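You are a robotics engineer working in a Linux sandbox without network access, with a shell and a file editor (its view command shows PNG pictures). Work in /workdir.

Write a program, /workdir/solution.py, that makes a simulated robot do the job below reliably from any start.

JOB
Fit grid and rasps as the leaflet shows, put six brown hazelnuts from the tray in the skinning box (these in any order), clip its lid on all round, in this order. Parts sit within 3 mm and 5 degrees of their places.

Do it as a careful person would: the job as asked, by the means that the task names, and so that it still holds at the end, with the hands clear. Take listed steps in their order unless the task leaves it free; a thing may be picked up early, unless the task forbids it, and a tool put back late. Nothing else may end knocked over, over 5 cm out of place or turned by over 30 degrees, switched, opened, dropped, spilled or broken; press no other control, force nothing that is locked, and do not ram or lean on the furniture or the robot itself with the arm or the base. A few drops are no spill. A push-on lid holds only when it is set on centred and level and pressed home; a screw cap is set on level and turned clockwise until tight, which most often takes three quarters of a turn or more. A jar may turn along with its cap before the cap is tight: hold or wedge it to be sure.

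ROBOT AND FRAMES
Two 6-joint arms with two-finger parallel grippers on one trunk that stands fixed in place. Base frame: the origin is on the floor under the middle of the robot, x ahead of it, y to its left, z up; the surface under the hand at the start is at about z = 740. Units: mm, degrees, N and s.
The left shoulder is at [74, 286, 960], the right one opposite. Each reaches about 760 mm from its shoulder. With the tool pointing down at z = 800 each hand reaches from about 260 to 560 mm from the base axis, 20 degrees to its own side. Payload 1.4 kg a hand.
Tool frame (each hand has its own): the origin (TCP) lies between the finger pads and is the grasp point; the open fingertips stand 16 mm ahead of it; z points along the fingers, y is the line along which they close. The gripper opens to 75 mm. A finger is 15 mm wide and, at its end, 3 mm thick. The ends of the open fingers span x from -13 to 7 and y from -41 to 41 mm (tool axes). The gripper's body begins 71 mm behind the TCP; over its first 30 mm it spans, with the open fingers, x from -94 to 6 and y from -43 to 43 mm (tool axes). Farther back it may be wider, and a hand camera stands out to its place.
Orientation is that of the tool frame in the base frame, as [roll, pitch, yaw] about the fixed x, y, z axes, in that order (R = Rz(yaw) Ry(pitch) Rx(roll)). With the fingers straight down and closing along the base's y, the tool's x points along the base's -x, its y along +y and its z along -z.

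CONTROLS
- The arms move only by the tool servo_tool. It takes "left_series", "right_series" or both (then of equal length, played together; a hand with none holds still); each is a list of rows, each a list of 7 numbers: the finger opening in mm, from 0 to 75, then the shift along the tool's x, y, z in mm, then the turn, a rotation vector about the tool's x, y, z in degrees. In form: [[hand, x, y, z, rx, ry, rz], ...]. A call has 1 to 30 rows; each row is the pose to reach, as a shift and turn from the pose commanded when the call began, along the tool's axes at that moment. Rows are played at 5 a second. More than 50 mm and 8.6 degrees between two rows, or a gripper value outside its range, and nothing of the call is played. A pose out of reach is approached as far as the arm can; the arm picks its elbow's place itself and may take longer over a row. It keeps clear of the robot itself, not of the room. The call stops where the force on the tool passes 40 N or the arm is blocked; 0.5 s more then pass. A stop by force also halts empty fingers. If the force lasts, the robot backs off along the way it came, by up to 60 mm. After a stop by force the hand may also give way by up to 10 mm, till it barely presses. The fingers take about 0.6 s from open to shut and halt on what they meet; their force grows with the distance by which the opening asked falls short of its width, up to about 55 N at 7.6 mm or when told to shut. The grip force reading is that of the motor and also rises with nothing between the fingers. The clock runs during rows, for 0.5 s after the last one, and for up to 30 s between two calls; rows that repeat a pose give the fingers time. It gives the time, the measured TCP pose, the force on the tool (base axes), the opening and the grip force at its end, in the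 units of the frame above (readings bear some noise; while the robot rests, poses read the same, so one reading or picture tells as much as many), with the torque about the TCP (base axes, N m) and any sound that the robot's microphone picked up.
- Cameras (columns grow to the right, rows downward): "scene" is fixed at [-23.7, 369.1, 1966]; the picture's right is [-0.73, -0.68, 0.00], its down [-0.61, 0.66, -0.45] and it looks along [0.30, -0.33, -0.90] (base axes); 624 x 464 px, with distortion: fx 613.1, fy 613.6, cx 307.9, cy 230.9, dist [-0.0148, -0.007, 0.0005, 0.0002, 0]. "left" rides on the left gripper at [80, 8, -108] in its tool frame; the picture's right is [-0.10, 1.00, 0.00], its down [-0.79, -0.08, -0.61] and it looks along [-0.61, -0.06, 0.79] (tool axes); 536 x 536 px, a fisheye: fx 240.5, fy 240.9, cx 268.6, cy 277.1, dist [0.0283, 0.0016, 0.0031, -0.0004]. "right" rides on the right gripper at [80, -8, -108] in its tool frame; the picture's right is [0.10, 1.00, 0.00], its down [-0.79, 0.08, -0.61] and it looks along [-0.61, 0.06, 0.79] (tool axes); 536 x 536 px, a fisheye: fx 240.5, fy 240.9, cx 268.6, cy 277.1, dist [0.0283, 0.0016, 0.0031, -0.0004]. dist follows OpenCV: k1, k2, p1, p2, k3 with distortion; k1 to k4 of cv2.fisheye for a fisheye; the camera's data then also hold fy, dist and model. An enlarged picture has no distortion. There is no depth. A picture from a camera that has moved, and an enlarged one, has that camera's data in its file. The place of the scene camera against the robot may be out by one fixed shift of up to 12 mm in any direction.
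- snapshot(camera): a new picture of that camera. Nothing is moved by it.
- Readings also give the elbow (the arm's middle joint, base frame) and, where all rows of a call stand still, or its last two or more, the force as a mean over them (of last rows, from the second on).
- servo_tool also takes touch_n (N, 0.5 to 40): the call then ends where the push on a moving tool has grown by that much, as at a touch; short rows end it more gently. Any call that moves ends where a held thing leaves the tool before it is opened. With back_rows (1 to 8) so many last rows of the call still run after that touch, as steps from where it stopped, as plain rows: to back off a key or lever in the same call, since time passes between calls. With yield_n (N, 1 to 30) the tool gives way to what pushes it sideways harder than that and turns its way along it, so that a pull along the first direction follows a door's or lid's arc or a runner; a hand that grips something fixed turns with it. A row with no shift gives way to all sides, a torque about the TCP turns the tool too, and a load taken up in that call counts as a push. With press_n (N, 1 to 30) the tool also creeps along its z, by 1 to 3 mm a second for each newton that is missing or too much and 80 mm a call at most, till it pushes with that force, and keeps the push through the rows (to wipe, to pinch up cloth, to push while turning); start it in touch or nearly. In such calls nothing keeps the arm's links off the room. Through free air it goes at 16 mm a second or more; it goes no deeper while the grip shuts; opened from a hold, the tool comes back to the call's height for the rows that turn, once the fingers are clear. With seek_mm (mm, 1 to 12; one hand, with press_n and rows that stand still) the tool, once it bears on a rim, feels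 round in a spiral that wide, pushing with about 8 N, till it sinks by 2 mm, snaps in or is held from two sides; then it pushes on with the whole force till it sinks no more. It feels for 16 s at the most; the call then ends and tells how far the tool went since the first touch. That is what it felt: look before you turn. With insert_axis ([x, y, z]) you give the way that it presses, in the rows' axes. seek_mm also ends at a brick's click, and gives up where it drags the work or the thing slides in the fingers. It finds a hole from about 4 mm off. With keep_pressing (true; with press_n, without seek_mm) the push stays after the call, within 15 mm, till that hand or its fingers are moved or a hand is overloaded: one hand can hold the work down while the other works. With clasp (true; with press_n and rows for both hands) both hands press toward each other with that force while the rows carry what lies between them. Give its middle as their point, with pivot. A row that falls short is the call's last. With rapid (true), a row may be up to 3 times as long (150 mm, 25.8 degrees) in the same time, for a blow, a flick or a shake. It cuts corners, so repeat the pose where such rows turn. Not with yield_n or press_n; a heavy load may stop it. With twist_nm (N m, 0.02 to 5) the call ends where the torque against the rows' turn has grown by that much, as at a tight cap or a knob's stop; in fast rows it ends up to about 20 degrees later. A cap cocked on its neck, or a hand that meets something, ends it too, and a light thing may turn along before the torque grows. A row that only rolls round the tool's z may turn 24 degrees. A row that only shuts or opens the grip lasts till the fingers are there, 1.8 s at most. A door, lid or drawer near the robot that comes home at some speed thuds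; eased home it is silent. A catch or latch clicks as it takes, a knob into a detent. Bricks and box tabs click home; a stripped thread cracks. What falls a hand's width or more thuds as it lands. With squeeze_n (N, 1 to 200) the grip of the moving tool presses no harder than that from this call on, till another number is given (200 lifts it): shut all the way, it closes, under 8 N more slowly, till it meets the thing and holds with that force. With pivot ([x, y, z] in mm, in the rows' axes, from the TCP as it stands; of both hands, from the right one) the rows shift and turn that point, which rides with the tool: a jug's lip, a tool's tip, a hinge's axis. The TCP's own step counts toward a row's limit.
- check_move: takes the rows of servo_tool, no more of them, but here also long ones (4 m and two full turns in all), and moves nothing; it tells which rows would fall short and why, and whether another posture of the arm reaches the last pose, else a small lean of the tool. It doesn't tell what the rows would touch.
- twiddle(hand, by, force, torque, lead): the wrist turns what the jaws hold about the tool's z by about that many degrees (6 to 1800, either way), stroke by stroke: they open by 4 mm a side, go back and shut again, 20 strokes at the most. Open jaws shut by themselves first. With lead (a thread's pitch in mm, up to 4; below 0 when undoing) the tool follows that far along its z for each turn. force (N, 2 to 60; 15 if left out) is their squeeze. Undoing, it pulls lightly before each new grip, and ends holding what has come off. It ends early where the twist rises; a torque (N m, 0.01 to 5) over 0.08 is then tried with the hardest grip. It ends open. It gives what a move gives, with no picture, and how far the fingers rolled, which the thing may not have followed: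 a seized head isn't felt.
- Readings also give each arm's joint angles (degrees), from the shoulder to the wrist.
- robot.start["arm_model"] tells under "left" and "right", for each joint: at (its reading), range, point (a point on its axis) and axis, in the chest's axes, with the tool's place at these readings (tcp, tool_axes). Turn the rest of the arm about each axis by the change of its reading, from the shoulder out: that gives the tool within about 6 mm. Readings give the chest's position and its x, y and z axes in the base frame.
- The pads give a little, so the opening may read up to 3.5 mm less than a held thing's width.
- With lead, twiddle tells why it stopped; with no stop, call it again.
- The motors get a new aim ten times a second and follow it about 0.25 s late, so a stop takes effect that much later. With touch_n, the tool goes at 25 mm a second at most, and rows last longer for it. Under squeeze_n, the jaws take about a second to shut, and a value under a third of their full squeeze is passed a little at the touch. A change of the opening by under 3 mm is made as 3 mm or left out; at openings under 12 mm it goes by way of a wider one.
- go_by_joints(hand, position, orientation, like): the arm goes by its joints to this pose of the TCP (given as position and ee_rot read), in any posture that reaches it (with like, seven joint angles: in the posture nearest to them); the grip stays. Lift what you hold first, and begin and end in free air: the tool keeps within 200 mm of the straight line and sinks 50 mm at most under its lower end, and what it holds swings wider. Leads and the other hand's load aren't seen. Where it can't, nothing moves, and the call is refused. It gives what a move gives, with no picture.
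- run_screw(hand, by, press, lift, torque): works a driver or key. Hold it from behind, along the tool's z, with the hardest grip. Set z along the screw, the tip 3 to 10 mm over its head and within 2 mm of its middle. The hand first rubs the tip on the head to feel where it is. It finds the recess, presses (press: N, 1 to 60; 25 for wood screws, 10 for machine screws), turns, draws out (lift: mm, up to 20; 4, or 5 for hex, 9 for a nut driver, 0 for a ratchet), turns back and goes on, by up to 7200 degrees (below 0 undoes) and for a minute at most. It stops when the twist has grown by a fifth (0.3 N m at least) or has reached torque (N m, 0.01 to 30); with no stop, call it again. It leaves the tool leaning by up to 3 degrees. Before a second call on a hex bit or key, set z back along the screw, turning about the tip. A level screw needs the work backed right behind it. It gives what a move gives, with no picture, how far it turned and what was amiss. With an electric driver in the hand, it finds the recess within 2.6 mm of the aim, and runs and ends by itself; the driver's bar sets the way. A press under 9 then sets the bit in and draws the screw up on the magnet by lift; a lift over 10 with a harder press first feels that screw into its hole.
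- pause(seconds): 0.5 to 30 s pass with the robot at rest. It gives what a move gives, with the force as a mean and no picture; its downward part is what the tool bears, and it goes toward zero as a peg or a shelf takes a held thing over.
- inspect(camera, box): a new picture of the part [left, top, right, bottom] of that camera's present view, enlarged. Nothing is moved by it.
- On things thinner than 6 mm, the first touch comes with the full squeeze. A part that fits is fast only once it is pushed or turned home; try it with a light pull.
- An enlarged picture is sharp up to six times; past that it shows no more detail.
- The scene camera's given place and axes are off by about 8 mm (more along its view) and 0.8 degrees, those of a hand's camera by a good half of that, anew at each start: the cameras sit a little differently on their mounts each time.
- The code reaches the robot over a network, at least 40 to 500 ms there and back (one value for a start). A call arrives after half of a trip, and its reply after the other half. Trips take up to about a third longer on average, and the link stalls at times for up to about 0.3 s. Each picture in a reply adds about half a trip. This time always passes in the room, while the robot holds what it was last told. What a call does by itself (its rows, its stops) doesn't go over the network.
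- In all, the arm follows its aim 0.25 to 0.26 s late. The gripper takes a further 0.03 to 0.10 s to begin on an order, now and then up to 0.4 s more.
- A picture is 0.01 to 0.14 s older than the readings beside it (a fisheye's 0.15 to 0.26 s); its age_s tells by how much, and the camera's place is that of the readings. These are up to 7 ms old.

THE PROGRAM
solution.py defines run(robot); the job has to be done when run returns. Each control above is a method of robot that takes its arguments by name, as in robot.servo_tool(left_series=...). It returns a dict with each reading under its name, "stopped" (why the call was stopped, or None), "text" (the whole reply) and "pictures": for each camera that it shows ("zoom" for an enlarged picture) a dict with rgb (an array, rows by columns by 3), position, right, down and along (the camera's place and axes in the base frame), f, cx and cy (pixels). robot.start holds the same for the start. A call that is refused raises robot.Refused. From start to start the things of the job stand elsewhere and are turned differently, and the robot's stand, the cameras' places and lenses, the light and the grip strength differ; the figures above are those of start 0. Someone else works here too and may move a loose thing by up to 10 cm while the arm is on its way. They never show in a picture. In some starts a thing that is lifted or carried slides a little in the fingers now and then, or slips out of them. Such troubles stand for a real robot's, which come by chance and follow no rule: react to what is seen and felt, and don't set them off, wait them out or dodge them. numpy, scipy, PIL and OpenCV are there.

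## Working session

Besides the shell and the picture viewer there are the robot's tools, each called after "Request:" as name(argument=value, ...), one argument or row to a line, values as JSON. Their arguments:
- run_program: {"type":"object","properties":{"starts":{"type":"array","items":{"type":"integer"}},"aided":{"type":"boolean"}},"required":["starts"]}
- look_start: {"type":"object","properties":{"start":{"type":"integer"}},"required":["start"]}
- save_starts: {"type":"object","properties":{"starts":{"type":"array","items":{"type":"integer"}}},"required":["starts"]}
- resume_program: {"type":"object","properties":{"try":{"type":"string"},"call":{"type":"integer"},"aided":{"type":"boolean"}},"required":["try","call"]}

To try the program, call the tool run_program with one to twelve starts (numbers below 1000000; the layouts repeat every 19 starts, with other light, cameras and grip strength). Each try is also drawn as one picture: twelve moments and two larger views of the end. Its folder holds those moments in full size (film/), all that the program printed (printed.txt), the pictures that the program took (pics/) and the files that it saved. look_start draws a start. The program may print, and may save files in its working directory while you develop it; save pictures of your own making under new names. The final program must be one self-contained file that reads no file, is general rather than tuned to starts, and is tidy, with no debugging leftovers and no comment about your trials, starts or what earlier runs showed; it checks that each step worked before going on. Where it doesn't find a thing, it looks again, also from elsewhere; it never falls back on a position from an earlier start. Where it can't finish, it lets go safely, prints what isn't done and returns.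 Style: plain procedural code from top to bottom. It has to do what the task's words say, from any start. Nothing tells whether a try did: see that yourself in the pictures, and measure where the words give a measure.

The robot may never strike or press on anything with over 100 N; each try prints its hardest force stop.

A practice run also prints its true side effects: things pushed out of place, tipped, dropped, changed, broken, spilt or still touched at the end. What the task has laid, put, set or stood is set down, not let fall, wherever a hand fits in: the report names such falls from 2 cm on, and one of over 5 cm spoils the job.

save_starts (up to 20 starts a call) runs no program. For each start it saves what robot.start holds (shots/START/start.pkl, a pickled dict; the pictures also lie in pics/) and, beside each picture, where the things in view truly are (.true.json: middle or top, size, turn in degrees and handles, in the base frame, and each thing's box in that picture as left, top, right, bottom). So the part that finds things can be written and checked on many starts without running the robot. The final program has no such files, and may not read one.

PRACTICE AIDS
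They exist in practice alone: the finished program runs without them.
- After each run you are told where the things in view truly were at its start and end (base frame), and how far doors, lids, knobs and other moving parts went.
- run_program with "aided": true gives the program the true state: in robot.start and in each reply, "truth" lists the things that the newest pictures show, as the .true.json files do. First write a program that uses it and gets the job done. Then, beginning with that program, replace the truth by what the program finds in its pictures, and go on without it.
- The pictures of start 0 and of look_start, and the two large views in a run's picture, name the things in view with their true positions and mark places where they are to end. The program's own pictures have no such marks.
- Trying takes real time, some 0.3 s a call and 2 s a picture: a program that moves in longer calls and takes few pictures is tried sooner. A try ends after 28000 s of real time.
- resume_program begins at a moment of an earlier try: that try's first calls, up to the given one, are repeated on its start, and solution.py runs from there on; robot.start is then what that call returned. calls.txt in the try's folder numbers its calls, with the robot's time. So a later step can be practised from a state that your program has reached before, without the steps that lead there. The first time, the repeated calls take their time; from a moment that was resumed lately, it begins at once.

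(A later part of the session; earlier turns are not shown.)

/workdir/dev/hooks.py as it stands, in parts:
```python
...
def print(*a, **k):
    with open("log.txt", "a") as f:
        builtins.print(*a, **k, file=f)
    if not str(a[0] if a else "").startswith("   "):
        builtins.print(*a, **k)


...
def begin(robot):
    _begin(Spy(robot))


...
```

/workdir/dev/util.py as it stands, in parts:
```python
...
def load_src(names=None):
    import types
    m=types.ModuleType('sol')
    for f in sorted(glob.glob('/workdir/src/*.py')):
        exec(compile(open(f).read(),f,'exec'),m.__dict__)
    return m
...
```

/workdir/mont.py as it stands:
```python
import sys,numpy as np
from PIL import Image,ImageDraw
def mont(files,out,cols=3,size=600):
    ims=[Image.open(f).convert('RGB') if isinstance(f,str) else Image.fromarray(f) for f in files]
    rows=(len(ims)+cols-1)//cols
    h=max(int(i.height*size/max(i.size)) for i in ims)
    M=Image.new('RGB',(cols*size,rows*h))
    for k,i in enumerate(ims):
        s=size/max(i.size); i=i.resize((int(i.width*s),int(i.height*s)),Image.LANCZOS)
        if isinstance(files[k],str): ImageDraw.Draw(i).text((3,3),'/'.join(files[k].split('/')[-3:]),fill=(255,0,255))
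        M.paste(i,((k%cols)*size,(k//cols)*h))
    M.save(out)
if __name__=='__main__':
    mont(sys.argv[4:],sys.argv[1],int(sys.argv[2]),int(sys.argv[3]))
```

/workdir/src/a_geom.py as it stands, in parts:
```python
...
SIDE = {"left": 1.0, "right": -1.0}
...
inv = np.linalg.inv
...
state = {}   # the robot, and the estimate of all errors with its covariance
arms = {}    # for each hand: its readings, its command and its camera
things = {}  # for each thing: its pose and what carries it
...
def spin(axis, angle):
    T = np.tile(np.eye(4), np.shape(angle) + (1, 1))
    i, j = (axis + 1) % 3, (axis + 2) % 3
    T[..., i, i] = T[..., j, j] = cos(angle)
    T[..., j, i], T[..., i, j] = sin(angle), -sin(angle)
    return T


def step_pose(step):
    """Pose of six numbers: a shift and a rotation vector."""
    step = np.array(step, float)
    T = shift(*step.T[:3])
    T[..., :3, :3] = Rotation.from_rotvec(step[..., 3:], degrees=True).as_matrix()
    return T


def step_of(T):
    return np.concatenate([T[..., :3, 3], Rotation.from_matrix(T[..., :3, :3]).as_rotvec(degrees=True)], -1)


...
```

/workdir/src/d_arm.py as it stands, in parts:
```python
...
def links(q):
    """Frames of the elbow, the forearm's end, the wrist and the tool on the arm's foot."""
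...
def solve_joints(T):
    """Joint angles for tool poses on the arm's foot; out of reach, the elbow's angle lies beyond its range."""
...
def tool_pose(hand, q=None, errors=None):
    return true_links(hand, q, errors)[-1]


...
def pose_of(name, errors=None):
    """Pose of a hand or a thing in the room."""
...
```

```bash
cd /workdir; for r in 1 9; do sed -n '/calibrated/,$p' runs/014_start$r/log.txt | grep -v '^  [A-Za-z]\|^    ' | cut -c1-150; echo; done; sed -n '/checkpoint grid/,/nuts in 1/p' runs/014_start16/log.txt | cut -c1-200; grep -A12 'checkpoint nuts' runs/014_start16/log.txt| cut -c1-150; ls runs/014_start16/s*.jpg
```

```text
== checkpoint calibrated call 49 t 83.2
   52 l grid: ok 1.00/215 s1 0.1 -0.7 0.2 -0.2 0.1 0.1
   57 l grid: ok 1.00/207 s0 -0.2 -0.5 0.3 -0.0 0.1 0.0
   62 l grid: ok 1.00/190 s0 -0.8 0.3 -0.0 0.1 0.1 0.1
   64 l grid: ok 0.99/189 s1 0.2 0.2 -0.1 0.1 0.0 0.1
   64 l box: ok 0.84/82 s2 -0.3 -1.9 0.4 -0.3 0.2 0.0
   66 l grid: ok 0.99/190 s0 0.1 0.1 0.0 0.0 0.1 0.0
   66 l box: ok 0.85/84 s0 -0.3 -0.0 0.2 -0.0 0.0 0.1
   69 l grid: ok 1.00/191 s0 -0.0 -0.0 -0.1 -0.0 0.0 0.0
   69 l box: ok 0.84/132 s1 0.8 -0.7 0.1 -0.0 -0.1 -0.1
   75 l grid: ok 1.00/191 s0 -0.0 0.0 -0.0 -0.0 0.0 -0.0
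   75 l box: ok 0.81/167 s1 0.8 -0.8 0.2 -0.0 -0.0 -0.1
   82 l grid: ok 0.99/190 s0 -0.1 -0.0 -0.1 -0.1 0.1 -0.0
   82 l box: ok 0.76/158 s0 0.5 -0.3 0.4 -0.0 -0.1 0.0
   87 l grid: ok 1.00/191 s0 -0.1 -0.0 -0.0 -0.0 0.0 -0.0
   87 l box: ok 0.79/165 s1 0.7 -0.6 0.2 -0.0 -0.1 -0.0
   92 l grid: ok 1.00/191 s0 0.1 0.0 0.0 0.0 -0.1 0.0
   92 l box: ok 0.83/173 s0 -0.5 -0.0 0.2 0.0 0.0 0.1
   99 l grid: ok 1.00/191 s0 0.0 0.0 0.0 0.0 -0.0 -0.0
   99 l box: ok 0.83/173 s0 0.3 0.0 0.2 -0.0 -0.1 0.1
   105 l box: ok 0.85/194 s6 -0.4 1.0 1.3 0.1 -0.0 0.2
   105 l grid: ok 0.95/215 s0 0.3 -0.4 0.2 -0.2 -0.1 0.1
   T box [485, 71, 775] -87.0 0; grid [486, 70, 768] 93.0 0; rasp plate [482, -102, 776] -90.0 0; rasp plate [482, -162, 776] -90.0 0; lid [389, 319, 
== checkpoint grid call 105 t 164.9
   107 l grid: NO 0.61/136 s-1 0.0 0.0 0.0 -0.0 -0.0 0.0
   107 l grid: NO 0.61/137 s-1 0.0 0.0 0.0 -0.0 -0.0 0.0
RETRY the grid isn't where it was
   124 l grid: NO 0.60/136 s-1 0.0 0.0 -0.0 -0.0 0.0 0.0
   124 l grid: NO 0.60/136 s-1 0.0 0.0 -0.0 -0.0 0.0 0.0
g_box_near
RuntimeError: the grid isn't where it was


== checkpoint calibrated call 49 t 100.2
   51 r grid: ok 0.94/210 s1 -0.4 1.0 0.1 0.2 0.0 0.0
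   53 r grid: ok 0.91/195 s2 1.1 0.5 0.1 0.1 -0.0 -0.1
   57 r grid: ok 0.93/178 s1 -0.9 -0.1 0.2 0.1 0.1 0.1
   59 r grid: ok 0.96/184 s0 -0.0 -0.0 -0.0 0.0 0.0 -0.0
   59 r box: ok 0.87/144 s2 1.2 0.1 0.1 0.0 0.0 -0.2
   61 r grid: ok 0.95/181 s0 -0.0 -0.0 -0.0 -0.0 0.0 -0.0
   61 r box: ok 0.91/182 s0 0.0 -0.2 -0.0 -0.0 0.0 0.0
   65 r grid: ok 0.94/180 s0 0.0 -0.0 -0.0 0.0 -0.0 -0.0
   65 r box: ok 0.91/182 s0 0.1 -0.3 0.0 -0.1 0.0 0.0
   72 r grid: ok 0.95/181 s0 -0.0 0.0 -0.0 0.0 -0.0 -0.0
   72 r box: ok 0.91/182 s1 -0.9 0.0 0.7 0.0 0.1 0.1
   79 r grid: ok 0.95/182 s0 0.0 -0.0 -0.0 -0.0 -0.0 0.0
   79 r box: ok 0.92/185 s1 0.8 -0.2 0.1 -0.0 -0.1 0.0
   84 r grid: ok 0.93/178 s0 -0.0 0.0 0.0 0.0 0.0 -0.0
   84 r box: ok 0.90/188 s1 -1.3 -0.2 0.1 0.0 0.1 0.2
   91 r grid: ok 0.95/182 s0 -0.0 -0.0 -0.0 0.0 0.0 -0.0
   91 r box: ok 0.91/183 s0 0.5 -0.1 0.1 -0.0 -0.0 -0.1
   98 r grid: ok 0.95/181 s0 0.0 0.0 -0.0 0.0 -0.0 -0.0
   98 r box: ok 0.90/175 s1 -0.9 -0.2 -0.0 -0.0 0.1 0.2
   105 r grid: ok 0.94/179 s0 0.0 -0.0 -0.0 -0.0 -0.0 -0.0
   105 r box: ok 0.93/185 s1 1.0 -0.1 -0.2 -0.0 -0.1 -0.2
   109 r grid: ok 0.93/178 s1 0.1 -0.1 -0.1 -0.1 -0.1 -0.0
   109 r box: ok 0.94/209 s1 0.7 -0.4 -0.3 -0.1 -0.0 -0.2
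   114 r grid: ok 0.94/179 s11 0.1 -0.8 0.2 -1.2 -0.1 -0.4
   114 r box: ok 0.89/198 s0 0.6 0.1 -0.1 -0.0 -0.0 -0.1
eback (most recent call last):
RuntimeError: the grid doesn't go in


== checkpoint grid call 81 t 128.0
   83 l grid: ok 0.82/183 s2 -0.6 0.8 -0.2 0.1 -0.2 0.1
   85 l grid: ok 0.77/170 s1 -0.0 -0.2 -0.5 -0.1 -0.1 -0.0
   92 l grid: ok 0.75/167 s4 -0.0 9.5 -0.2 0.1 0.0 0.0
   92 l box: ok 0.89/215 s14 0.2 2.1 -0.0 -0.2 -0.0 0.1
   T box [358, 82, 775] -91.0 0; grid [357, 82, 768] -91.0 0; rasp plate [465, -72, 776] -82.0 0; rasp plate [491, -236, 768] 113.0 0; lid [437, 334, 757] 127.0 0; back clip   0.0;
== checkpoint near call 92 t 146.0
   96 r first rasp: ok 1.00/40 s2 -0.7 0.2 0.1 -0.2 0.2 -0.3
   99 r first rasp: ok 1.00/42 s1 0.3 -0.5 0.2 -0.2 0.1 -0.0
   103 r first rasp: ok 1.00/48 s0 -0.1 0.3 0.3 0.0 0.5 -0.4
   105 r first rasp: ok 1.00/48 s0 0.1 -0.0 -0.0 -0.1 -0.0 -0.0
   105 r box: ok 0.85/131 s3 -1.9 1.1 -0.9 -0.0 0.0 0.3
   107 r first rasp: ok 1.00/48 s0 0.0 -0.0 -0.0 -0.0 -0.0 -0.0
   107 r box: ok 0.86/134 s0 -0.3 0.1 0.2 0.0 0.0 0.1
   111 r first rasp: ok 1.00/48 s0 -0.0 0.0 0.0 0.0 0.0 -0.0
   111 r box: ok 0.83/133 s1 -0.3 -0.2 -0.4 -0.1 0.0 -0.1
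   117 r first rasp: ok 1.00/48 s0 -0.0 0.0 -0.0 0.0 0.0 -0.0
   117 r box: ok 0.84/144 s2 -0.7 -0.1 -0.3 0.0 0.1 0.1
   125 r box: ok 0.89/163 s1 0.2 0.4 0.3 -0.0 0.1 0.0
   125 r first rasp: NO 0.47/27 s-1 -0.0 -0.0 0.0 0.0 0.0 0.0
   125 r first rasp: NO 0.47/27 s-1 -0.0 -0.0 0.0 0.0 0.0 0.0
   T box [358, 82, 775] -91.0 0; grid [357, 82, 768] -91.0 0; rasp plate [356, 23, 772] -91.0 0; rasp plate [491, -236, 768] 113.0 0; lid [437, 334, 757] 127.0 0;
== checkpoint rasp1 call 125 t 192.9
   127 r second rasp: ok 0.86/44 s2 -0.5 0.9 -1.8 -0.1 0.2 -0.0
   130 r second rasp: ok 0.83/40 s1 -1.2 0.4 -0.0 0.0 0.1 0.2
   134 r second rasp: ok 0.78/29 s0 -0.9 0.2 0.6 0.2 0.8 0.1
   136 r second rasp: ok 0.92/34 s2 0.3 0.0 -0.0 0.1 -0.2 -0.0
   136 r box: ok 0.96/243 s2 -0.7 0.8 0.8 -0.0 0.1 -0.2
   138 r second rasp: ok 0.92/34 s1 0.2 0.1 -0.1 0.0 -0.1 -0.0
   138 r box: ok 0.94/236 s1 0.1 1.0 0.3 0.1 0.0 -0.1
   142 r second rasp: ok 0.89/33 s0 0.1 0.0 -0.0 0.1 -0.1 -0.0
   142 r box: ok 0.95/233 s1 0.1 0.1 0.2 -0.0 0.1 -0.2
   147 r second rasp: ok 0.70/26 s0 0.1 0.1 0.0 0.0 -0.0 -0.0
   147 r box: ok 0.87/215 s1 -0.2 0.1 0.2 0.0 0.1 -0.0
   154 r box: ok 0.93/227 s3 -1.4 -0.2 1.1 0.1 0.2 0.1
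   154 r second rasp: ok 0.69/35 s8 -2.5 -1.1 -1.2 0.4 0.1 0.1
   T box [358, 83, 775] -91.0 0; grid [357, 83, 768] -91.0 0; rasp plate [356, 24, 772] -91.0 0; rasp plate [358, 143, 772] 89.0 0; lid [437, 334, 757] 127.0 0; back clip   0.0; left clip   0.0; right
== checkpoint rasp2 call 154 t 233.5
   166 r grid: ok 0.93/146 s3 0.4 -2.3 -0.3 -0.2 -0.2 -0.0
   166 r box: ok 0.82/165 s9 -0.9 1.0 -0.4 0.1 0.1 -0.1
   172 r grid: ok 0.96/151 s4 0.2 -1.5 0.3 -0.0 -0.2 0.2
   172 r box: ok 0.85/181 s2 -0.4 0.2 -0.2 -0.0 0.1 0.0
nuts in 1
== checkpoint nuts call 263 t 430.0
   267 l lid: ok 0.99/97 s4 1.4 2.5 1.2 -0.0 -0.1 0.1
   270 l lid: ok 1.00/94 s1 0.1 0.1 0.4 -0.0 0.0 -0.0
   274 l lid: ok 1.00/76 s0 0.7 0.2 0.4 0.1 -0.2 0.1
   276 l lid: ok 1.00/76 s0 0.0 0.0 0.0 0.0 -0.0 -0.0
   276 l box: NO 0.00/0 s-1 -0.0 0.0 0.0 -0.0 0.0 0.0
   276 l box: NO 0.00/0 s-1 -0.0 0.0 0.0 -0.0 0.0 0.0
ast):
  File "solution.py", line 1474, in run
    f()
    ~^^
  File "solution.py", line 1185, in fit_lid
    lower_into_box(hand, "lid", seat, (10,))
runs/014_start16/s277_end.jpg
```

```bash
cd /workdir && python3 mont.py v/a.png 4 480 runs/014_start1/o107.jpg runs/014_start9/o0{65,84}.jpg runs/014_start9/o114.jpg runs/014_start16/o{111,125,147,276}.jpg; cat > dev/mv.py <<'E'
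from util import *
import os
s=load_src();np.set_printoptions(precision=1,suppress=True,linewidth=190)
def use(l):
    s.state.update(l['state']);s.things.clear();s.things.update(l['things']);s.arms.update(l['arms'])
if __name__=='__main__':
  run,a,b,name=sys.argv[1],int(sys.argv[2]),int(sys.argv[3]),sys.argv[4]
  M=pickle.load(open(f'../runs/{run}/moves.pkl','rb'))
  idx=sorted(int(os.path.basename(f)[3:-4]) for f in glob.glob(f'../runs/{run}/log*.pkl'))
  for m in M:
    if a<=m['call']<=b:
        i=min([i for i in idx if i>m['call']] or idx[-1:])
        l=pickle.load(open(f'../runs/{run}/log{i:03d}.pkl','rb'))
        if l['things'][name]['carrier'] not in s.SIDE: l=pickle.load(open(f'../runs/{run}/log{max(j for j in idx if j<m["call"]):03d}.pkl','rb'))
        use(l);h=m['h'];s.arms[h]['q']=m['q']
        R=s.inv(s.pose_of('box'))@s.pose_of(name)
        if R[0,0]<0:R=s.spin(2,180)@R
        tr=[t['centre'] for t in l['truth'] if t['name'] in('skinning box',name)] if i==m['call']+1 else ''
        print(m['call'],len(m['path']),s.step_of(R),'lag',(s.tool_pose(h)-s.tool_pose(h,m['path'][-1]))[:3,3],'dq',m['q']-m['path'][-1],tr)
E
cd dev; python3 mv.py 014_start9 58 116 grid
```

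```text
58 13 [ 0.4 -1.8 93.3 -0.1 -0.2 -0.3] lag [-1.8 -0.4  0.2] dq [ 0.1 -0.3  0.5 -0.  -0.3 -0.3] [[506.0, -85.0, 775.0], [504.0, -84.0, 857.0]]
60 2 [ 0.3 -1.9 76.4  0.1 -0.1 -0.2] lag [-2.  -0.5  1.4] dq [ 0.1 -0.7  0.9 -0.3 -0.2 -0.2] [[506.0, -85.0, 775.0], [505.0, -85.0, 840.0]]
62 1 [ 0.4 -2.  75.2 -0.  -0.2 -0.3] lag [-2.  -0.5  0.2] dq [ 0.1 -0.4  0.6 -0.1 -0.3 -0.3] 
63 1 [-0.4  0.2 74.3 -0.1  0.2  0.1] lag [-1.6 -0.  -0.6] dq [ 0.1 -0.2  0.5 -0.2 -0.1 -0.2] 
64 3 [-0.4  1.6 68.3  0.   0.3  0.2] lag [-0.3  0.1  2.4] dq [-0.  -0.2 -0.2  0.4  0.  -0.1] [[506.0, -85.0, 775.0], [508.0, -84.0, 832.0]]
66 1 [-0.3  1.7 68.1  0.1  0.2  0.1] lag [-0.1  0.2  2.3] dq [ 0.  -0.2 -0.1  0.3  0.  -0.1] 
67 1 [ 0.5 -1.8 63.3 -0.4 -0.   0.1] lag [-1.6 -0.5 -0.6] dq [-0.  -0.   0.2  0.2  0.1 -0. ] 
68 1 [-0.2 -1.  64.  -0.2  0.1  0.2] lag [-2.2 -0.3 -2.4] dq [0.  0.1 0.3 0.1 0.3 0.1] 
69 1 [-0.8  0.2 66.2 -0.   0.2 -0.1] lag [-2.   0.5 -2. ] dq [ 0.   0.1  0.1  0.2  0.3 -0.1] 
70 4 [-0.9  6.8 62.1  1.4  0.1 -0.2] lag [3.3 1.6 7.9] dq [ 0.  -0.5 -0.8  0.4 -0.1 -0. ] 
71 3 [ 1.2 -1.6 64.9 -0.3 -0.3 -0.1] lag [-1.2 -1.2 -4.1] dq [ 0.   0.2  0.5 -0.3 -0.2 -0. ] [[506.0, -85.0, 775.0], [505.0, -87.0, 828.0]]
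73 1 [ 0.9 -2.1 63.7 -0.5 -0.2 -0.1] lag [-1.5 -1.3 -2.6] dq [-0.   0.2  0.2  0.1 -0.1 -0. ] 
74 1 [-0.8  0.5 68.2  0.  -0.1 -0. ] lag [-0.9 -0.4 -0.3] dq [ 0.1  0.2 -0.4  0.6 -0.2 -0.1] 
75 1 [-1.7 -0.1 65.1  0.   0.2  0.3] lag [-1.3  0.9 -1.6] dq [ 0.2  0.3 -0.1  0.2 -0.  -0. ] 
76 1 [-0.   0.2 64.9  0.   0.3  0.1] lag [-1.1  0.5 -2.7] dq [ 0.   0.2  0.2 -0.2  0.3  0.1] 
77 4 [ 0.1  0.8 55.6  0.3  0.4  0.1] lag [-0.7  0.4  2.1] dq [-0.  -0.3  0.1  0.2  0.3  0.1] 
78 3 [ 0.9 -1.7 64.5 -0.4  0.2  0.2] lag [-1.4 -0.2 -4.5] dq [-0.1  0.2  0.6 -0.5  0.4  0.1] [[506.0, -85.0, 775.0], [505.0, -85.0, 828.0]]
80 1 [ 1.5 -1.3 63.3 -0.1 -0.1  0. ] lag [-1.1 -0.2 -2.9] dq [ 0.1  0.   0.6 -0.5 -0.1 -0. ] 
81 1 [ 1.3 -0.7 66.8 -0.2 -0.1  0. ] lag [-1.4 -0.2 -1.9] dq [ 0.1  0.2  0.1  0.1 -0.1 -0. ] 
82 4 [ 1.1  0.8 56.6  0.  -0.   0.1] lag [-0.4  0.1  2.1] dq [ 0.1 -0.1 -0.3  0.5 -0.1  0.1] 
83 3 [ 0.7 -2.4 62.3 -0.6 -0.3  0. ] lag [-1.6 -1.9 -6.7] dq [-0.1  0.5  0.5 -0.4 -0.1  0.2] [[506.0, -85.0, 775.0], [505.0, -87.0, 827.0]]
85 1 [-0.3 -2.3 62.9 -0.5 -0.2 -0. ] lag [-1.5 -1.5 -3.2] dq [-0.   0.3  0.2  0.2 -0.2 -0. ] 
86 1 [-0.7 -0.8 63.6 -0.2  0.  -0. ] lag [-1.7 -2.2 -5.4] dq [-0.1  0.5  0.3 -0.  -0.1  0. ] 
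87 1 [-1.3 -0.8 64.7 -0.2  0.   0.1] lag [-2.2 -2.2 -6.5] dq [-0.1  0.6  0.3  0.1  0.   0.1] 
88 1 [-2.3 -0.  66.3 -0.   0.   0.1] lag [-2.2 -1.3 -6.1] dq [-0.   0.7  0.1  0.2  0.   0. ] 
89 4 [-3.3  4.4 61.7  1.1  0.2  0.1] lag [0.9 0.2 3.3] dq [ 0.  -0.1 -0.5  0.5 -0.1  0. ] 
90 3 [-0.1 -0.7 65.9 -0.1 -0.2 -0.1] lag [-1.8 -0.2 -3.1] dq [ 0.1 -0.1  0.8 -0.5 -0.2 -0.2] [[506.0, -85.0, 775.0], [505.0, -84.0, 830.0]]
92 1 [-0.2 -0.6 66.3 -0.2 -0.1 -0. ] lag [-1.6  0.1  0.2] dq [ 0.1 -0.1  0.1  0.3 -0.1 -0.1] 
93 1 [-0.2  0.1 66.7 -0.1 -0.1 -0. ] lag [-2.5  0.2  0.8] dq [ 0.2 -0.2  0.1  0.5 -0.2 -0.2] 
94 1 [ 0.2  2.3 65.4  0.2  0.2 -0.1] lag [-1.4  0.   0.1] dq [ 0.1 -0.2  0.2  0.1 -0.  -0.2] 
95 1 [-0.2  1.3 65.2 -0.   0.2 -0.1] lag [-1.4  0.1 -0.6] dq [ 0.  -0.1  0.3 -0.1  0.2 -0.2] 
96 4 [-0.7  7.6 61.3  1.4  0.3 -0.1] lag [3.7 1.5 9.4] dq [-0.  -0.8 -0.5  0.1 -0.1 -0.2] 
97 3 [ 1.6 -4.1 63.7 -0.8 -0.3  0. ] lag [-1.9 -1.7 -5.3] dq [-0.1  0.6  0.1  0.2 -0.1  0.1] [[506.0, -85.0, 775.0], [503.0, -88.0, 828.0]]
99 1 [ 1.2 -2.7 63.5 -0.5 -0.3 -0.1] lag [-0.7 -1.6 -2.5] dq [-0.1  0.4 -0.1  0.3 -0.2 -0. ] 
100 1 [ 0.2 -1.3 64.6 -0.   0.   0.2] lag [-0.6 -1.8 -3.7] dq [-0.1  0.4  0.1 -0.  -0.1  0.2] 
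101 1 [-0.1 -1.9 64.5 -0.1  0.   0.2] lag [-1.2 -1.9 -5. ] dq [-0.1  0.4  0.4 -0.2 -0.1  0.3] 
102 1 [-0.7 -1.7 66.7 -0.1  0.2 -0.3] lag [-1.5 -1.5 -4.2] dq [-0.1  0.3  0.3 -0.  -0.  -0.1] 
103 4 [-1.2  0.5 60.1  0.6  0.3 -0.3] lag [-0.3 -0.8  3.2] dq [-0.  -0.4  0.   0.3 -0.1 -0. ] 
104 3 [ 1.5 -1.3 67.4 -0.2  0.1  0. ] lag [-1.2  0.5 -1.6] dq [ 0.1  0.1  0.2 -0.1  0.1 -0.1] [[505.0, -85.0, 775.0], [505.0, -85.0, 832.0]]
106 1 [ 2.5 -1.7 65.8 -0.3  0.1  0.1] lag [-1.5 -0.2 -0.2] dq [-0.  -0.1  0.1  0.2  0.2  0.1] 
107 1 [ 2.3  0.1 66.  -0.   0.1  0.1] lag [-1.2 -0.1 -0.1] dq [-0.1 -0.1  0.1  0.2  0.4  0.2] 
108 4 [ 2.1  0.3 53.8  0.2  0.2  0.1] lag [-1.2 -0.   1.6] dq [-0.1 -0.4  0.3  0.1  0.4  0.2] [[505.0, -85.0, 775.0], [507.0, -86.0, 818.0]]
110 1 [ 3.6  0.8 53.7  0.3 -0.1 -0.2] lag [-0.4 -0.7  1.8] dq [-0.  -0.3  0.2  0.1 -0.   0.1] 
111 1 [ 3.3 -0.5 50.6 -0.2 -0.3 -0.1] lag [-0.7 -1.   0.4] dq [ 0.  -0.  -0.1  0.4 -0.2  0. ] 
112 13 [ 3.1  2.5 41.8  1.4 -2.   0.3] lag [ 0.9  0.8 40.5] dq [ 0.8 -4.1 -2.2  5.4 -2.4  0.3] 
113 5 [-1.3 -0.7 55.4  0.1 -0.4  0.4] lag [-0.6 -0.8  0.5] dq [ 0.1 -0.2  0.3 -0.1 -0.3  0.4] [[506.0, -85.0, 775.0], [504.0, -83.0, 820.0]]
115 1 [-1.2 -0.8 49.6  0.8 -0.1  0.4] lag [-1.3 -0.8 -2.1] dq [ 0.   0.2  0.1  0.2 -0.   0.2] 
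116 1 [-2.1  0.1 51.2  1.   0.   0.4] lag [-1.7 -0.9 -2.5] dq [ 0.   0.3 -0.   0.3 -0.   0.2] 
```

View /workdir/v/a.png

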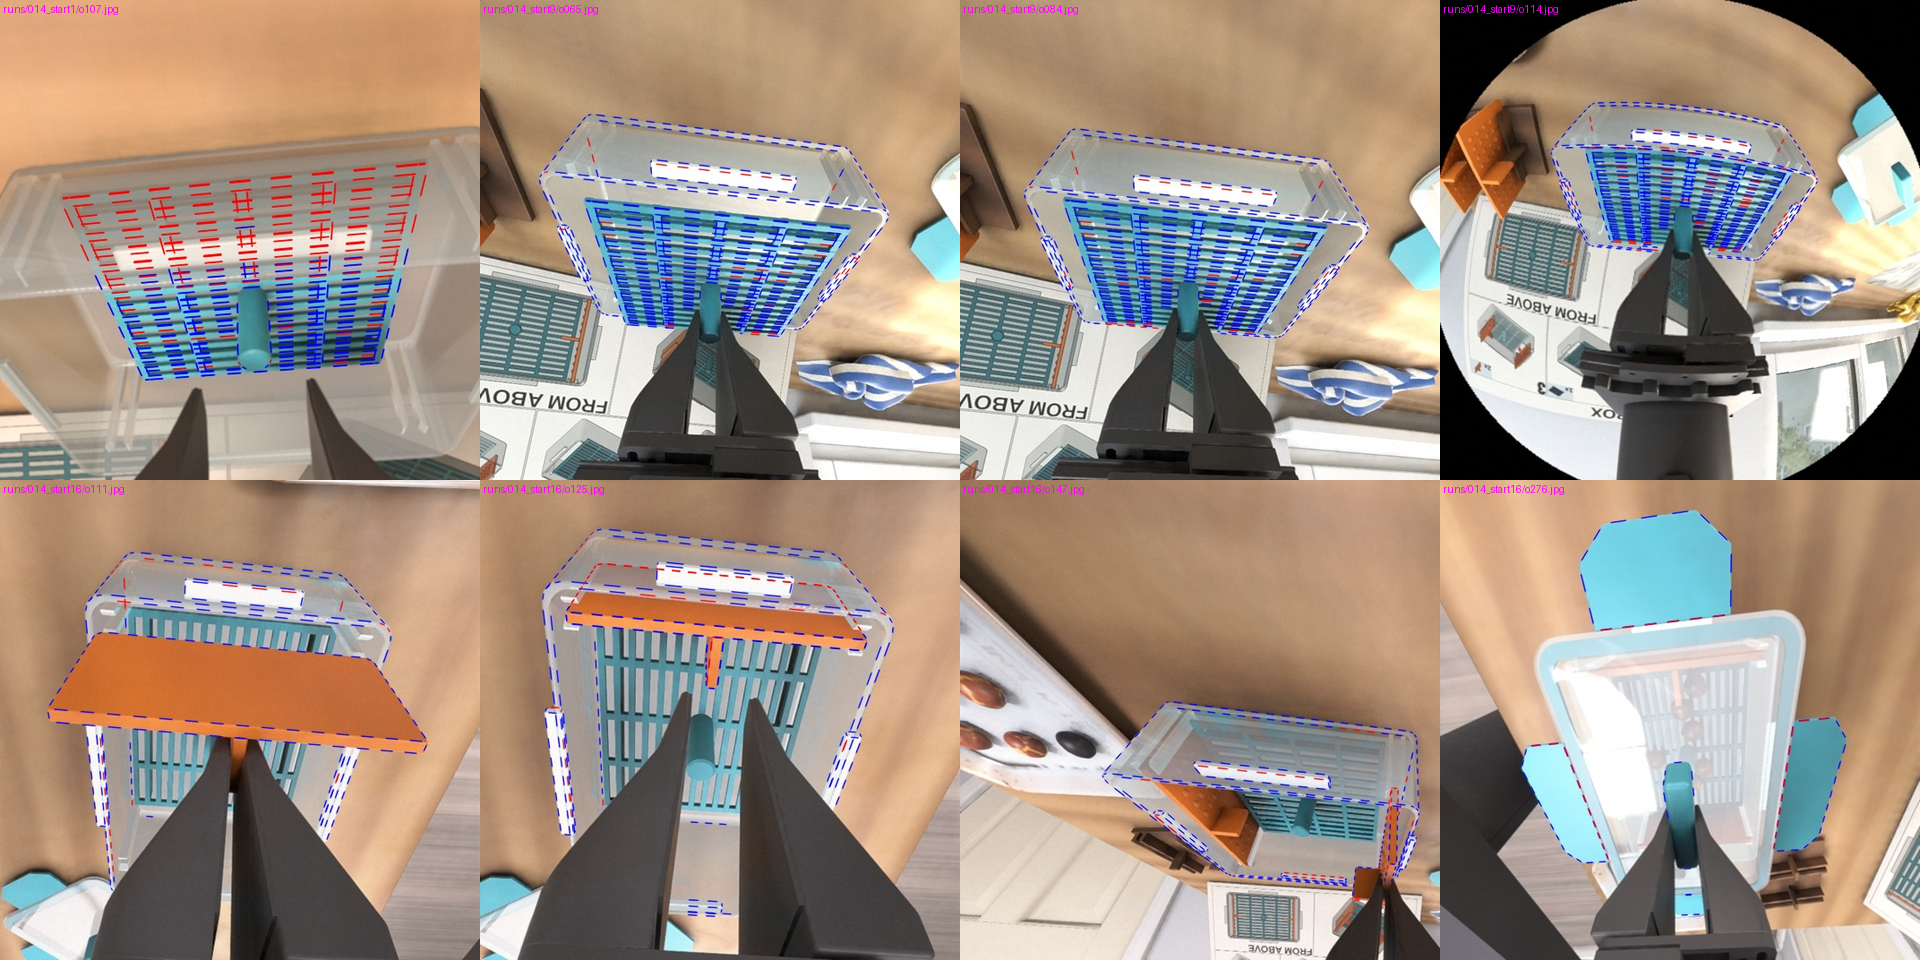

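```bash
cd /workdir/dev && cat > fr.py <<'E'
from util import *
s=load_src();np.set_printoptions(precision=2,suppress=True,linewidth=190)
for run in sys.argv[1:]:
  M=pickle.load(open(f'../runs/{run}/moves.pkl','rb'))
  for h in s.SIDE:
    A=[];
    for m in M:
        if m['h']!=h: continue
        P=np.vstack([m['before'][0],m['path']]);d=P[-1]-P[-2];e=m['q']-P[-1];mv=m['q']-m['before'][1]
        if abs(e).max()<1.2: A.append((d,e,mv,P[-1]))
    d,e,mv,q=np.array(A).transpose(1,0,2)
    print(run,h,len(d))
    for lo,hi in((.15,.6),(.6,2),(2,99)):
        out=[]
        for j in range(6):
            p=(d[:,j]>lo)&(d[:,j]<hi)&(mv[:,j]>.15);n=(-d[:,j]>lo)&(-d[:,j]<hi)&(mv[:,j]<-.15)
            out.append('%5.2f(%.2f) %5.2f(%.2f)'%(np.median(e[p,j]),e[p,j].std(),np.median(e[n,j]),e[n,j].std()) if p.sum() and n.sum() else ' '*23)
        print('  ',' | '.join(out))
E
python3 fr.py 014_start16 014_start9 014_start1; python3 - <<'E'
import pickle
s=pickle.load(open('/workdir/shots/9/start.pkl','rb'));print(s['text'][:900])
E
head -30 ../runs/014_start9/calls.txt | cut -c1-250 | tail -12
```

```text
014_start16 left 64
   -0.05(0.12)  0.29(0.00) | -0.27(0.19)  0.28(0.20) | -0.15(0.30)  0.02(0.20) | -0.16(0.08)  0.05(0.37) |  0.11(0.38)  0.14(0.09) | -0.39(0.07) -0.08(0.05)
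    0.00(0.13)  0.27(0.00) | -0.24(0.16)  0.27(0.23) | -0.25(0.36)  0.23(0.29) | -0.05(0.20)  0.28(0.33) | -0.26(0.11)  0.34(0.09) | -0.16(0.16)  0.14(0.06)
   -0.10(0.07)  0.14(0.10) | -0.37(0.18)  0.31(0.11) | -0.27(0.17)  0.38(0.28) | -0.26(0.10)  0.30(0.16) |                         | -0.24(0.05)  0.04(0.08)
014_start16 right 123
   -0.13(0.05)  0.06(0.12) | -0.20(0.25)  0.36(0.24) | -0.30(0.28) -0.07(0.37) |  0.06(0.18)  0.28(0.18) | -0.13(0.16)  0.10(0.20) | -0.02(0.03)  0.14(0.22)
   -0.14(0.04)  0.17(0.18) | -0.27(0.26)  0.34(0.29) | -0.27(0.35) -0.15(0.27) | -0.05(0.29)  0.24(0.32) | -0.19(0.12)  0.19(0.23) | -0.04(0.27)  0.15(0.21)
   -0.13(0.15)  0.03(0.25) | -0.16(0.32)  0.23(0.16) | -0.21(0.25)  0.07(0.51) |                         |                         | -0.05(0.20)  0.27(0.17)
014_start9 left 12
                           |                         |                         |                         |                         | -0.24(0.00)  0.14(0.00)
   -0.04(0.00) -0.06(0.00) | -0.39(0.00)  0.12(0.06) | -0.10(0.00)  0.10(0.04) | -0.12(0.09)  0.08(0.22) | -0.22(0.14)  0.15(0.17) |  0.04(0.29)  0.52(0.00)
   -0.15(0.20)  0.13(0.01) | -0.24(0.32)  0.08(0.12) |  0.01(0.16)  0.03(0.42) | -0.09(0.00)  0.19(0.16) |                         | -0.03(0.00)  0.06(0.20)
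014_start9 right 64
                           | -0.28(0.26)  0.34(0.14) | -0.15(0.39)  0.13(0.33) | -0.01(0.12)  0.21(0.22) | -0.25(0.08)  0.11(0.00) | -0.06(0.16)  0.19(0.25)
   -0.05(0.00)  0.02(0.00) | -0.22(0.15)  0.30(0.15) |  0.51(0.35)  0.52(0.19) | -0.23(0.30)  0.37(0.30) | -0.27(0.15)  0.12(0.18) | -0.33(0.00)  0.05(0.19)
    0.01(0.15)  0.11(0.11) | -0.09(0.15)  0.39(0.00) | -0.03(0.12) -0.16(0.36) | -0.05(0.00)  0.29(0.26) |                         | -0.02(0.10)  0.06(0.09)
014_start1 left 61
   -0.33(0.10)  0.00(0.14) | -0.29(0.18)  0.44(0.09) | -0.35(0.32)  0.08(0.20) | -0.06(0.31)  0.03(0.24) |                         |  0.09(0.15)  0.42(0.29)
                           | -0.15(0.15)  0.47(0.13) | -0.41(0.36)  0.08(0.53) | -0.09(0.38)  0.33(0.36) | -0.26(0.11)  0.20(0.05) | -0.10(0.07)  0.38(0.07)
   -0.12(0.15)  0.07(0.25) |  0.07(0.18)  0.03(0.11) |  0.07(0.25) -0.25(0.32) | -0.31(0.24)  0.29(0.11) |                         | -0.01(0.32)  0.18(0.15)
014_start1 right 17
                           | -0.11(0.02)  0.46(0.00) |                         |                         |                         |                        
                           | -0.19(0.17)  0.25(0.10) |                         | -0.18(0.17)  0.06(0.05) | -0.24(0.13)  0.27(0.12) | -0.03(0.00)  0.22(0.20)
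   -0.10(0.13)  0.04(0.15) | -0.35(0.16)  0.11(0.20) | -0.14(0.18)  0.37(0.31) |                         |                         | -0.09(0.09)  0.20(0.01)
t: 0.0
left_position: [274.4, -1.6, 969.9]
left_ee_rot: [179.9, -0.1, 179.9]
left_ft_force: [-1.7, 0.2, -0.2]
left_wrist_torque: [-0.06, -0.02, 0.01]
left_finger_gap: 74.9
left_grip_force: 0.0
left_joint angles: [49.4, 28.6, 0.0, 71.0, 80.6, 89.9, 49.3]
left_elbow: [154.9, 188.9, 1192.1]
right_position: [265.3, -292.3, 1012.7]
right_ee_rot: [179.8, 0.0, 179.9]
right_ft_force: [0.0, -0.6, -0.1]
right_wrist_torque: [0.03, 0.0, 0.02]
right_finger_gap: 74.9
right_grip_force: 0.0
right_joint angles: [1.6, -4.6, 0.0, 101.5, 83.1, 89.8, 1.7]
right_elbow: [59.0, -300.0, 1222.9]
chest position: [-0.2, 0.0, 960.1]
chest axes: [[1.0, 0.0004, 0.0], [-0.0004, 1.0, 0.0], [0.0, 0.0, 1.0]]
19 37.0 s servo_tool
20 37.4 s inspect
21 42.9 s servo_tool
22 43.3 s inspect
23 46.6 s servo_tool
24 47.0 s inspect
25 47.9 s inspect
26 53.1 s servo_tool
27 57.2 s servo_tool
28 60.9 s servo_tool
29 61.3 s inspect
30 64.7 s servo_tool
```

```bash
cd /workdir/dev && cat > fr2.py <<'E'
from util import *
from scipy.optimize import least_squares
s=load_src();np.set_printoptions(precision=2,suppress=True,linewidth=190)
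def sim(M,x):
    E=M[0]['T0']@s.step_pose(x[:6])@s.inv(M[0]['T0']);f=abs(x[6:12]);out=[];cm=[]
    for m in M:
        P=s.solve_joints(E@m['T'])+x[12:18];q=m['before'][1]
        for p in P:q=np.clip(q,p-f,p+f)
        out.append(m['q']-q);cm.append(P[-1])
    return np.array(out),np.array(cm)
if __name__=='__main__':
 for run,h in (('014_start16','left'),('014_start16','right'),('014_start1','left'),('014_start9','right')):
    M=[m for m in pickle.load(open(f'../runs/{run}/moves.pkl','rb')) if m['h']==h]
    M[0]['T0']=s.links(M[0]['before'][0])[-1]
    for m in M:m['T']=s.links(m['path'])[-1]
    r=least_squares(lambda x:np.r_[sim(M,x)[0].ravel(),x[12:]*.5],np.r_[np.zeros(6),np.full(6,.2),np.zeros(6)],loss='cauchy',f_scale=.15)
    e,c=sim(M,r.x);print(run,h,r.x,'\n  mad',np.median(abs(e),0)*1.48, 'start rot',s.step_of(s.inv(M[0]['T0'])@s.DOWN)[3:])
 for m,ee,cc in zip(M,e,c):
    if 56<m['call']<97: print(m['call'],len(m['path']),'cmd',(m['path'][-1]-m['before'][0])[:5],'moved',(m['q']-m['before'][1])[:5],'q-c',(m['q']-cc)[:5])
E
python3 fr2.py
```

```text
014_start16 left [-0.23  0.3   1.52 -0.06  0.1   0.05  0.13  0.29  0.16  0.17  0.18  0.15 -0.   -0.18 -0.13  0.18 -0.04 -0.03] 
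  mad [0.08 0.12 0.21 0.27 0.08 0.09] start rot [-0.2  0.5 -0. ]
014_start16 right [-0.46 -0.09 -0.15  0.04  0.07  0.02  0.08  0.29  0.17  0.18  0.17  0.12 -0.   -0.08  0.04 -0.01 -0.03  0.04] 
  mad [0.08 0.15 0.29 0.25 0.08 0.11] start rot [-0.1  0.1 -0. ]
014_start1 left [-0.11 -1.31 -0.85  0.14  0.06 -0.12  0.08  0.27  0.21  0.15  0.22  0.18  0.    0.07  0.13 -0.1   0.09 -0.11] 
  mad [0.07 0.11 0.38 0.28 0.08 0.1 ] start rot [-0.2 -0.1 -0.1]
014_start9 right [ 0.47 -0.02 -0.39  0.14  0.03 -0.01 -0.07  0.28  0.23  0.19  0.24  0.14  0.    0.12 -0.04  0.05  0.16 -0.02] 
  mad [0.05 0.13 0.28 0.23 0.13 0.08] start rot [ 0.2  0.  -0.1]
58 13 cmd [-13.62  20.71 -51.51  28.25   6.44] moved [-13.55  19.9  -51.32  28.38   6.21] q-c [ 0.08 -0.39  0.39 -0.06 -0.3 ]
60 2 cmd [-0.13  0.75  2.83 -3.56  0.06] moved [-0.13  0.41  3.19 -3.82  0.09] q-c [ 0.08 -0.72  0.74 -0.32 -0.27]
62 1 cmd [ 0.01 -0.02  0.05 -0.01  0.04] moved [ 0.03  0.25 -0.17  0.14 -0.05] q-c [ 0.1  -0.45  0.52 -0.17 -0.37]
63 1 cmd [-0.11  0.36 -0.57  0.1   0.28] moved [-0.16  0.51 -0.68  0.04  0.55] q-c [ 0.05 -0.29  0.41 -0.23 -0.1 ]
64 3 cmd [ 0.01  0.5   1.23 -1.73 -0.  ] moved [-0.07  0.53  0.49 -1.15  0.1 ] q-c [-0.03 -0.26 -0.32  0.35 -0.  ]
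66 1 cmd [-0.01  0.01 -0.05  0.09  0.05] moved [ 0.    0.01  0.01 -0.02  0.  ] q-c [-0.02 -0.26 -0.27  0.24 -0.05]
67 1 cmd [ 0.1  -0.13  0.64 -0.36 -0.26] moved [ 0.09  0.05  0.94 -0.43 -0.15] q-c [-0.03 -0.08  0.03  0.17  0.06]
68 1 cmd [ 0.03 -0.17 -0.21  0.02 -0.12] moved [ 0.03 -0.05 -0.04 -0.13  0.03] q-c [-0.03  0.04  0.2   0.02  0.21]
69 1 cmd [ 0.   -0.13 -0.17  0.13 -0.15] moved [ 0.03 -0.08 -0.36  0.23 -0.07] q-c [0.   0.1  0.01 0.11 0.29]
70 4 cmd [ 0.01  0.89  1.72 -2.62 -0.  ] moved [-0.01  0.24  0.78 -2.36 -0.41] q-c [-0.02 -0.56 -0.93  0.37 -0.11]
71 3 cmd [-0.01 -0.98 -1.82  3.25  0.25] moved [-0.   -0.23 -0.53  2.52  0.08] q-c [-0.01  0.2   0.36 -0.37 -0.28]
73 1 cmd [ 0.06  0.1   0.36 -0.53  0.08] moved [ 0.01  0.04  0.09 -0.09  0.21] q-c [-0.06  0.13  0.09  0.07 -0.15]
74 1 cmd [ 0.02 -0.15 -0.18 -0.11  0.07] moved [ 0.13 -0.13 -0.75  0.38 -0.08] q-c [ 0.05  0.16 -0.48  0.56 -0.3 ]
75 1 cmd [-0.1  -0.03  0.49 -0.46  0.14] moved [-0.01  0.01  0.73 -0.82  0.36] q-c [ 0.13  0.2  -0.24  0.19 -0.07]
76 1 cmd [-0.09 -0.04 -0.16  0.28 -0.2 ] moved [-0.24 -0.06  0.17 -0.13  0.11] q-c [-0.02  0.17  0.08 -0.22  0.24]
77 4 cmd [ 0.01  0.9   1.72 -2.61 -0.01] moved [-0.02  0.35  1.6  -2.27  0.03] q-c [-0.05 -0.37 -0.04  0.13  0.28]
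78 3 cmd [-0.   -0.9  -2.11  3.37  0.01] moved [-0.04 -0.35 -1.59  2.66  0.04] q-c [-0.09  0.17  0.49 -0.59  0.3 ]
80 1 cmd [-0.06  0.15  0.41 -0.51 -0.02] moved [ 0.05 -0.03  0.37 -0.42 -0.46] q-c [ 0.03 -0.    0.44 -0.5  -0.13]
81 1 cmd [-0.05 -0.03 -0.5   0.39  0.08] moved [-0.01  0.08 -0.98  0.99  0.03] q-c [ 0.07  0.11 -0.03  0.1  -0.18]
82 4 cmd [ 0.02  0.9   1.72 -2.62 -0.  ] moved [-0.01  0.61  1.35 -2.27  0.02] q-c [ 0.04 -0.17 -0.4   0.45 -0.15]
83 3 cmd [ 0.32 -0.86 -1.89  2.92 -0.16] moved [ 0.18 -0.22 -1.07  2.05 -0.13] q-c [-0.1   0.47  0.42 -0.42 -0.13]
85 1 cmd [ 0.12  0.16  0.4  -0.59  0.09] moved [ 0.17 -0.07  0.01 -0.06  0.01] q-c [-0.05  0.24  0.03  0.11 -0.21]
86 1 cmd [ 0.   -0.26 -0.13 -0.14  0.12] moved [-0.08 -0.1   0.06 -0.33  0.2 ] q-c [-0.14  0.4   0.22 -0.08 -0.12]
87 1 cmd [ 0.07 -0.17 -0.18  0.15 -0.07] moved [ 0.07 -0.02 -0.22  0.24  0.01] q-c [-0.15  0.55  0.19  0.01 -0.03]
88 1 cmd [ 0.01 -0.15  0.02 -0.07 -0.09] moved [ 0.11 -0.08 -0.19  0.09 -0.09] q-c [-0.05  0.62 -0.02  0.16 -0.03]
89 4 cmd [ 0.01  0.89  1.72 -2.61 -0.01] moved [ 0.05  0.1   1.09 -2.3  -0.15] q-c [-0.01 -0.17 -0.66  0.48 -0.18]
90 3 cmd [-0.31 -0.27 -2.16  3.36  0.08] moved [-0.2  -0.21 -0.85  2.31  0.01] q-c [ 0.1  -0.11  0.66 -0.58 -0.24]
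92 1 cmd [-0.05  0.15  0.41 -0.52 -0.03] moved [-0.05  0.09 -0.26  0.27  0.05] q-c [ 0.09 -0.17 -0.01  0.21 -0.16]
93 1 cmd [-0.1   0.11 -0.1  -0.24  0.1 ] moved [-0.01  0.03 -0.12 -0.   -0.02] q-c [ 0.18 -0.25 -0.03  0.46 -0.29]
94 1 cmd [-0.09  0.09  0.01 -0.25  0.12] moved [-0.24  0.12  0.16 -0.67  0.32] q-c [ 0.04 -0.22  0.12  0.03 -0.09]
95 1 cmd [ 0.12 -0.02 -0.13  0.35 -0.16] moved [ 0.05  0.02 -0.03  0.2   0.04] q-c [-0.03 -0.18  0.23 -0.12  0.11]
96 4 cmd [ 0.01  0.89  1.72 -2.61 -0.  ] moved [ 0.01  0.16  0.87 -2.41 -0.31] q-c [-0.03 -0.9  -0.63  0.09 -0.2 ]
```

```bash
cd /workdir/dev && python3 - <<'E'
from util import *
s=load_src();np.set_printoptions(precision=2,suppress=True,linewidth=190)
class R: pass
D=[];Mo=[]
for n in range(19):
    r=R();r.start=pickle.load(open(f'../shots/{n}/start.pkl','rb'));s.begin(r)
    for h in s.SIDE:
        j=np.array(r.start[h+'_joint angles']);q=s.arms[h]['q'];k=s.SIDE[h]
        D.append(q-np.array([-k*j[0],j[1],j[3],j[4],k*(j[5]-90),k*j[6]]))
        if h=='left':Mo.append(s.step_of(s.arms[h]['mount']))
print(np.mean(D,0),np.std(D,0),np.std(Mo,0))
M=[m for m in pickle.load(open('../runs/014_start16/moves.pkl','rb'))]
for m in M:
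    d=m['path'][-1]-m['before'][0]
    if abs(d).max()<.15: print(m['call'],m['h'][0],len(m['path']),d,m['q']-m['before'][1],(s.links(m['q'])[-1]-s.links(m['before'][1])[-1])[:3,3],round(m['gap']))
E
```

```text
[ 0.01  0.01 -0.01  0.01  0.01  0.  ] [0.04 0.05 0.07 0.05 0.04 0.04] [0.48 0.53 0.15 0.07 0.05 0.06]
58 l 2 [0. 0. 0. 0. 0. 0.] [ 0.11 -0.01  0.22 -0.34 -0.04 -0.1 ] [ 0.4  0.4 -0.7] 12
75 l 1 [ 0.04  0.01 -0.01 -0.01  0.01 -0.05] [-0.01 -0.02  0.04 -0.02  0.    0.01] [-0.1  0.  -0. ] 12
79 l 2 [0. 0. 0. 0. 0. 0.] [ 0.02  0.01 -0.01  0.01 -0.   -0.02] [ 0.1  0.1 -0. ] 24
87 l 2 [0. 0. 0. 0. 0. 0.] [ 0.12 -0.07  0.23 -0.6  -0.2   0.  ] [ 1.2 -0.3  0. ] 12
90 l 2 [0. 0. 0. 0. 0. 0.] [-0.05 -0.    0.01  0.01  0.02  0.04] [-0.2 -0.2  0. ] 24
101 r 2 [0. 0. 0. 0. 0. 0.] [ 0.11  0.1   0.26 -0.32 -0.31  0.  ] [-0.2 -0.2 -1.7] 3
112 r 1 [-0.01  0.12 -0.13  0.05  0.09 -0.05] [ 0.01  0.09  0.02 -0.11 -0.   -0.01] [ 0.1  0.2 -0.8] 3
123 r 2 [0. 0. 0. 0. 0. 0.] [ 0.09  0.05 -0.12  0.01 -0.08 -0.09] [-0.1  0.7  0.1] 17
132 r 2 [0. 0. 0. 0. 0. 0.] [ 0.09 -0.03  0.04 -0.14 -0.12 -0.09] [0.3 0.4 0.2] 3
145 r 1 [-0.07  0.11  0.02 -0.04  0.1   0.08] [-0.08 -0.01  0.39 -0.42  0.02  0.09] [ 0.7 -0.3 -1.6] 3
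152 r 2 [0. 0. 0. 0. 0. 0.] [-0.02  0.04 -0.13  0.53 -0.1  -0.01] [-0.3 -1.7  0. ] 8
163 r 2 [0. 0. 0. 0. 0. 0.] [-0.06  0.12 -0.13  0.21  0.01  0.06] [-0.1 -0.4 -0.1] 15
170 r 2 [0. 0. 0. 0. 0. 0.] [-0.04  0.06 -0.08  0.16  0.03  0.06] [ 0.  -0.5 -0.2] 20
179 r 2 [0. 0. 0. 0. 0. 0.] [ 0.17  0.09 -0.15  0.14 -0.31 -0.17] [ 0.1  0.2 -0. ] 15
187 r 2 [0. 0. 0. 0. 0. 0.] [ 0.01 -0.08  0.08  0.27  0.06  0.05] [-1.  -1.   0.3] 20
196 r 2 [0. 0. 0. 0. 0. 0.] [ 0.09  0.04 -0.11  0.21 -0.04  0.01] [-0.4  0.2  0.2] 16
204 r 2 [0. 0. 0. 0. 0. 0.] [ 0.03  0.12 -0.25 -0.01 -0.03 -0.04] [0.4 0.9 0.1] 21
216 l 2 [0. 0. 0. 0. 0. 0.] [ 0.06  0.28 -0.64  0.61 -0.09  0.24] [ 0.4 -0.3  0.5] 16
224 l 2 [0. 0. 0. 0. 0. 0.] [ 0.11  0.03 -0.05  0.06 -0.14 -0.01] [0.2 0.2 0. ] 21
236 r 2 [0. 0. 0. 0. 0. 0.] [-0.05 -0.    0.03  0.07  0.    0.05] [-0.3 -0.5 -0. ] 16
244 r 2 [0. 0. 0. 0. 0. 0.] [ 0.04 -0.16  0.45 -0.42 -0.17 -0.05] [-0.  -0.2 -0.6] 21
253 r 2 [0. 0. 0. 0. 0. 0.] [-0.08  0.19 -0.28  0.41 -0.03 -0.12] [ 0.1 -0.5  0. ] 16
261 r 2 [0. 0. 0. 0. 0. 0.] [ 0.01 -0.03  0.36 -0.34 -0.   -0.01] [-0.4 -0.4 -1.3] 21
272 l 2 [0. 0. 0. 0. 0. 0.] [ 0.06  0.16 -0.15  0.29 -0.09  0.03] [-0.8  0.1 -0.5] 13
```

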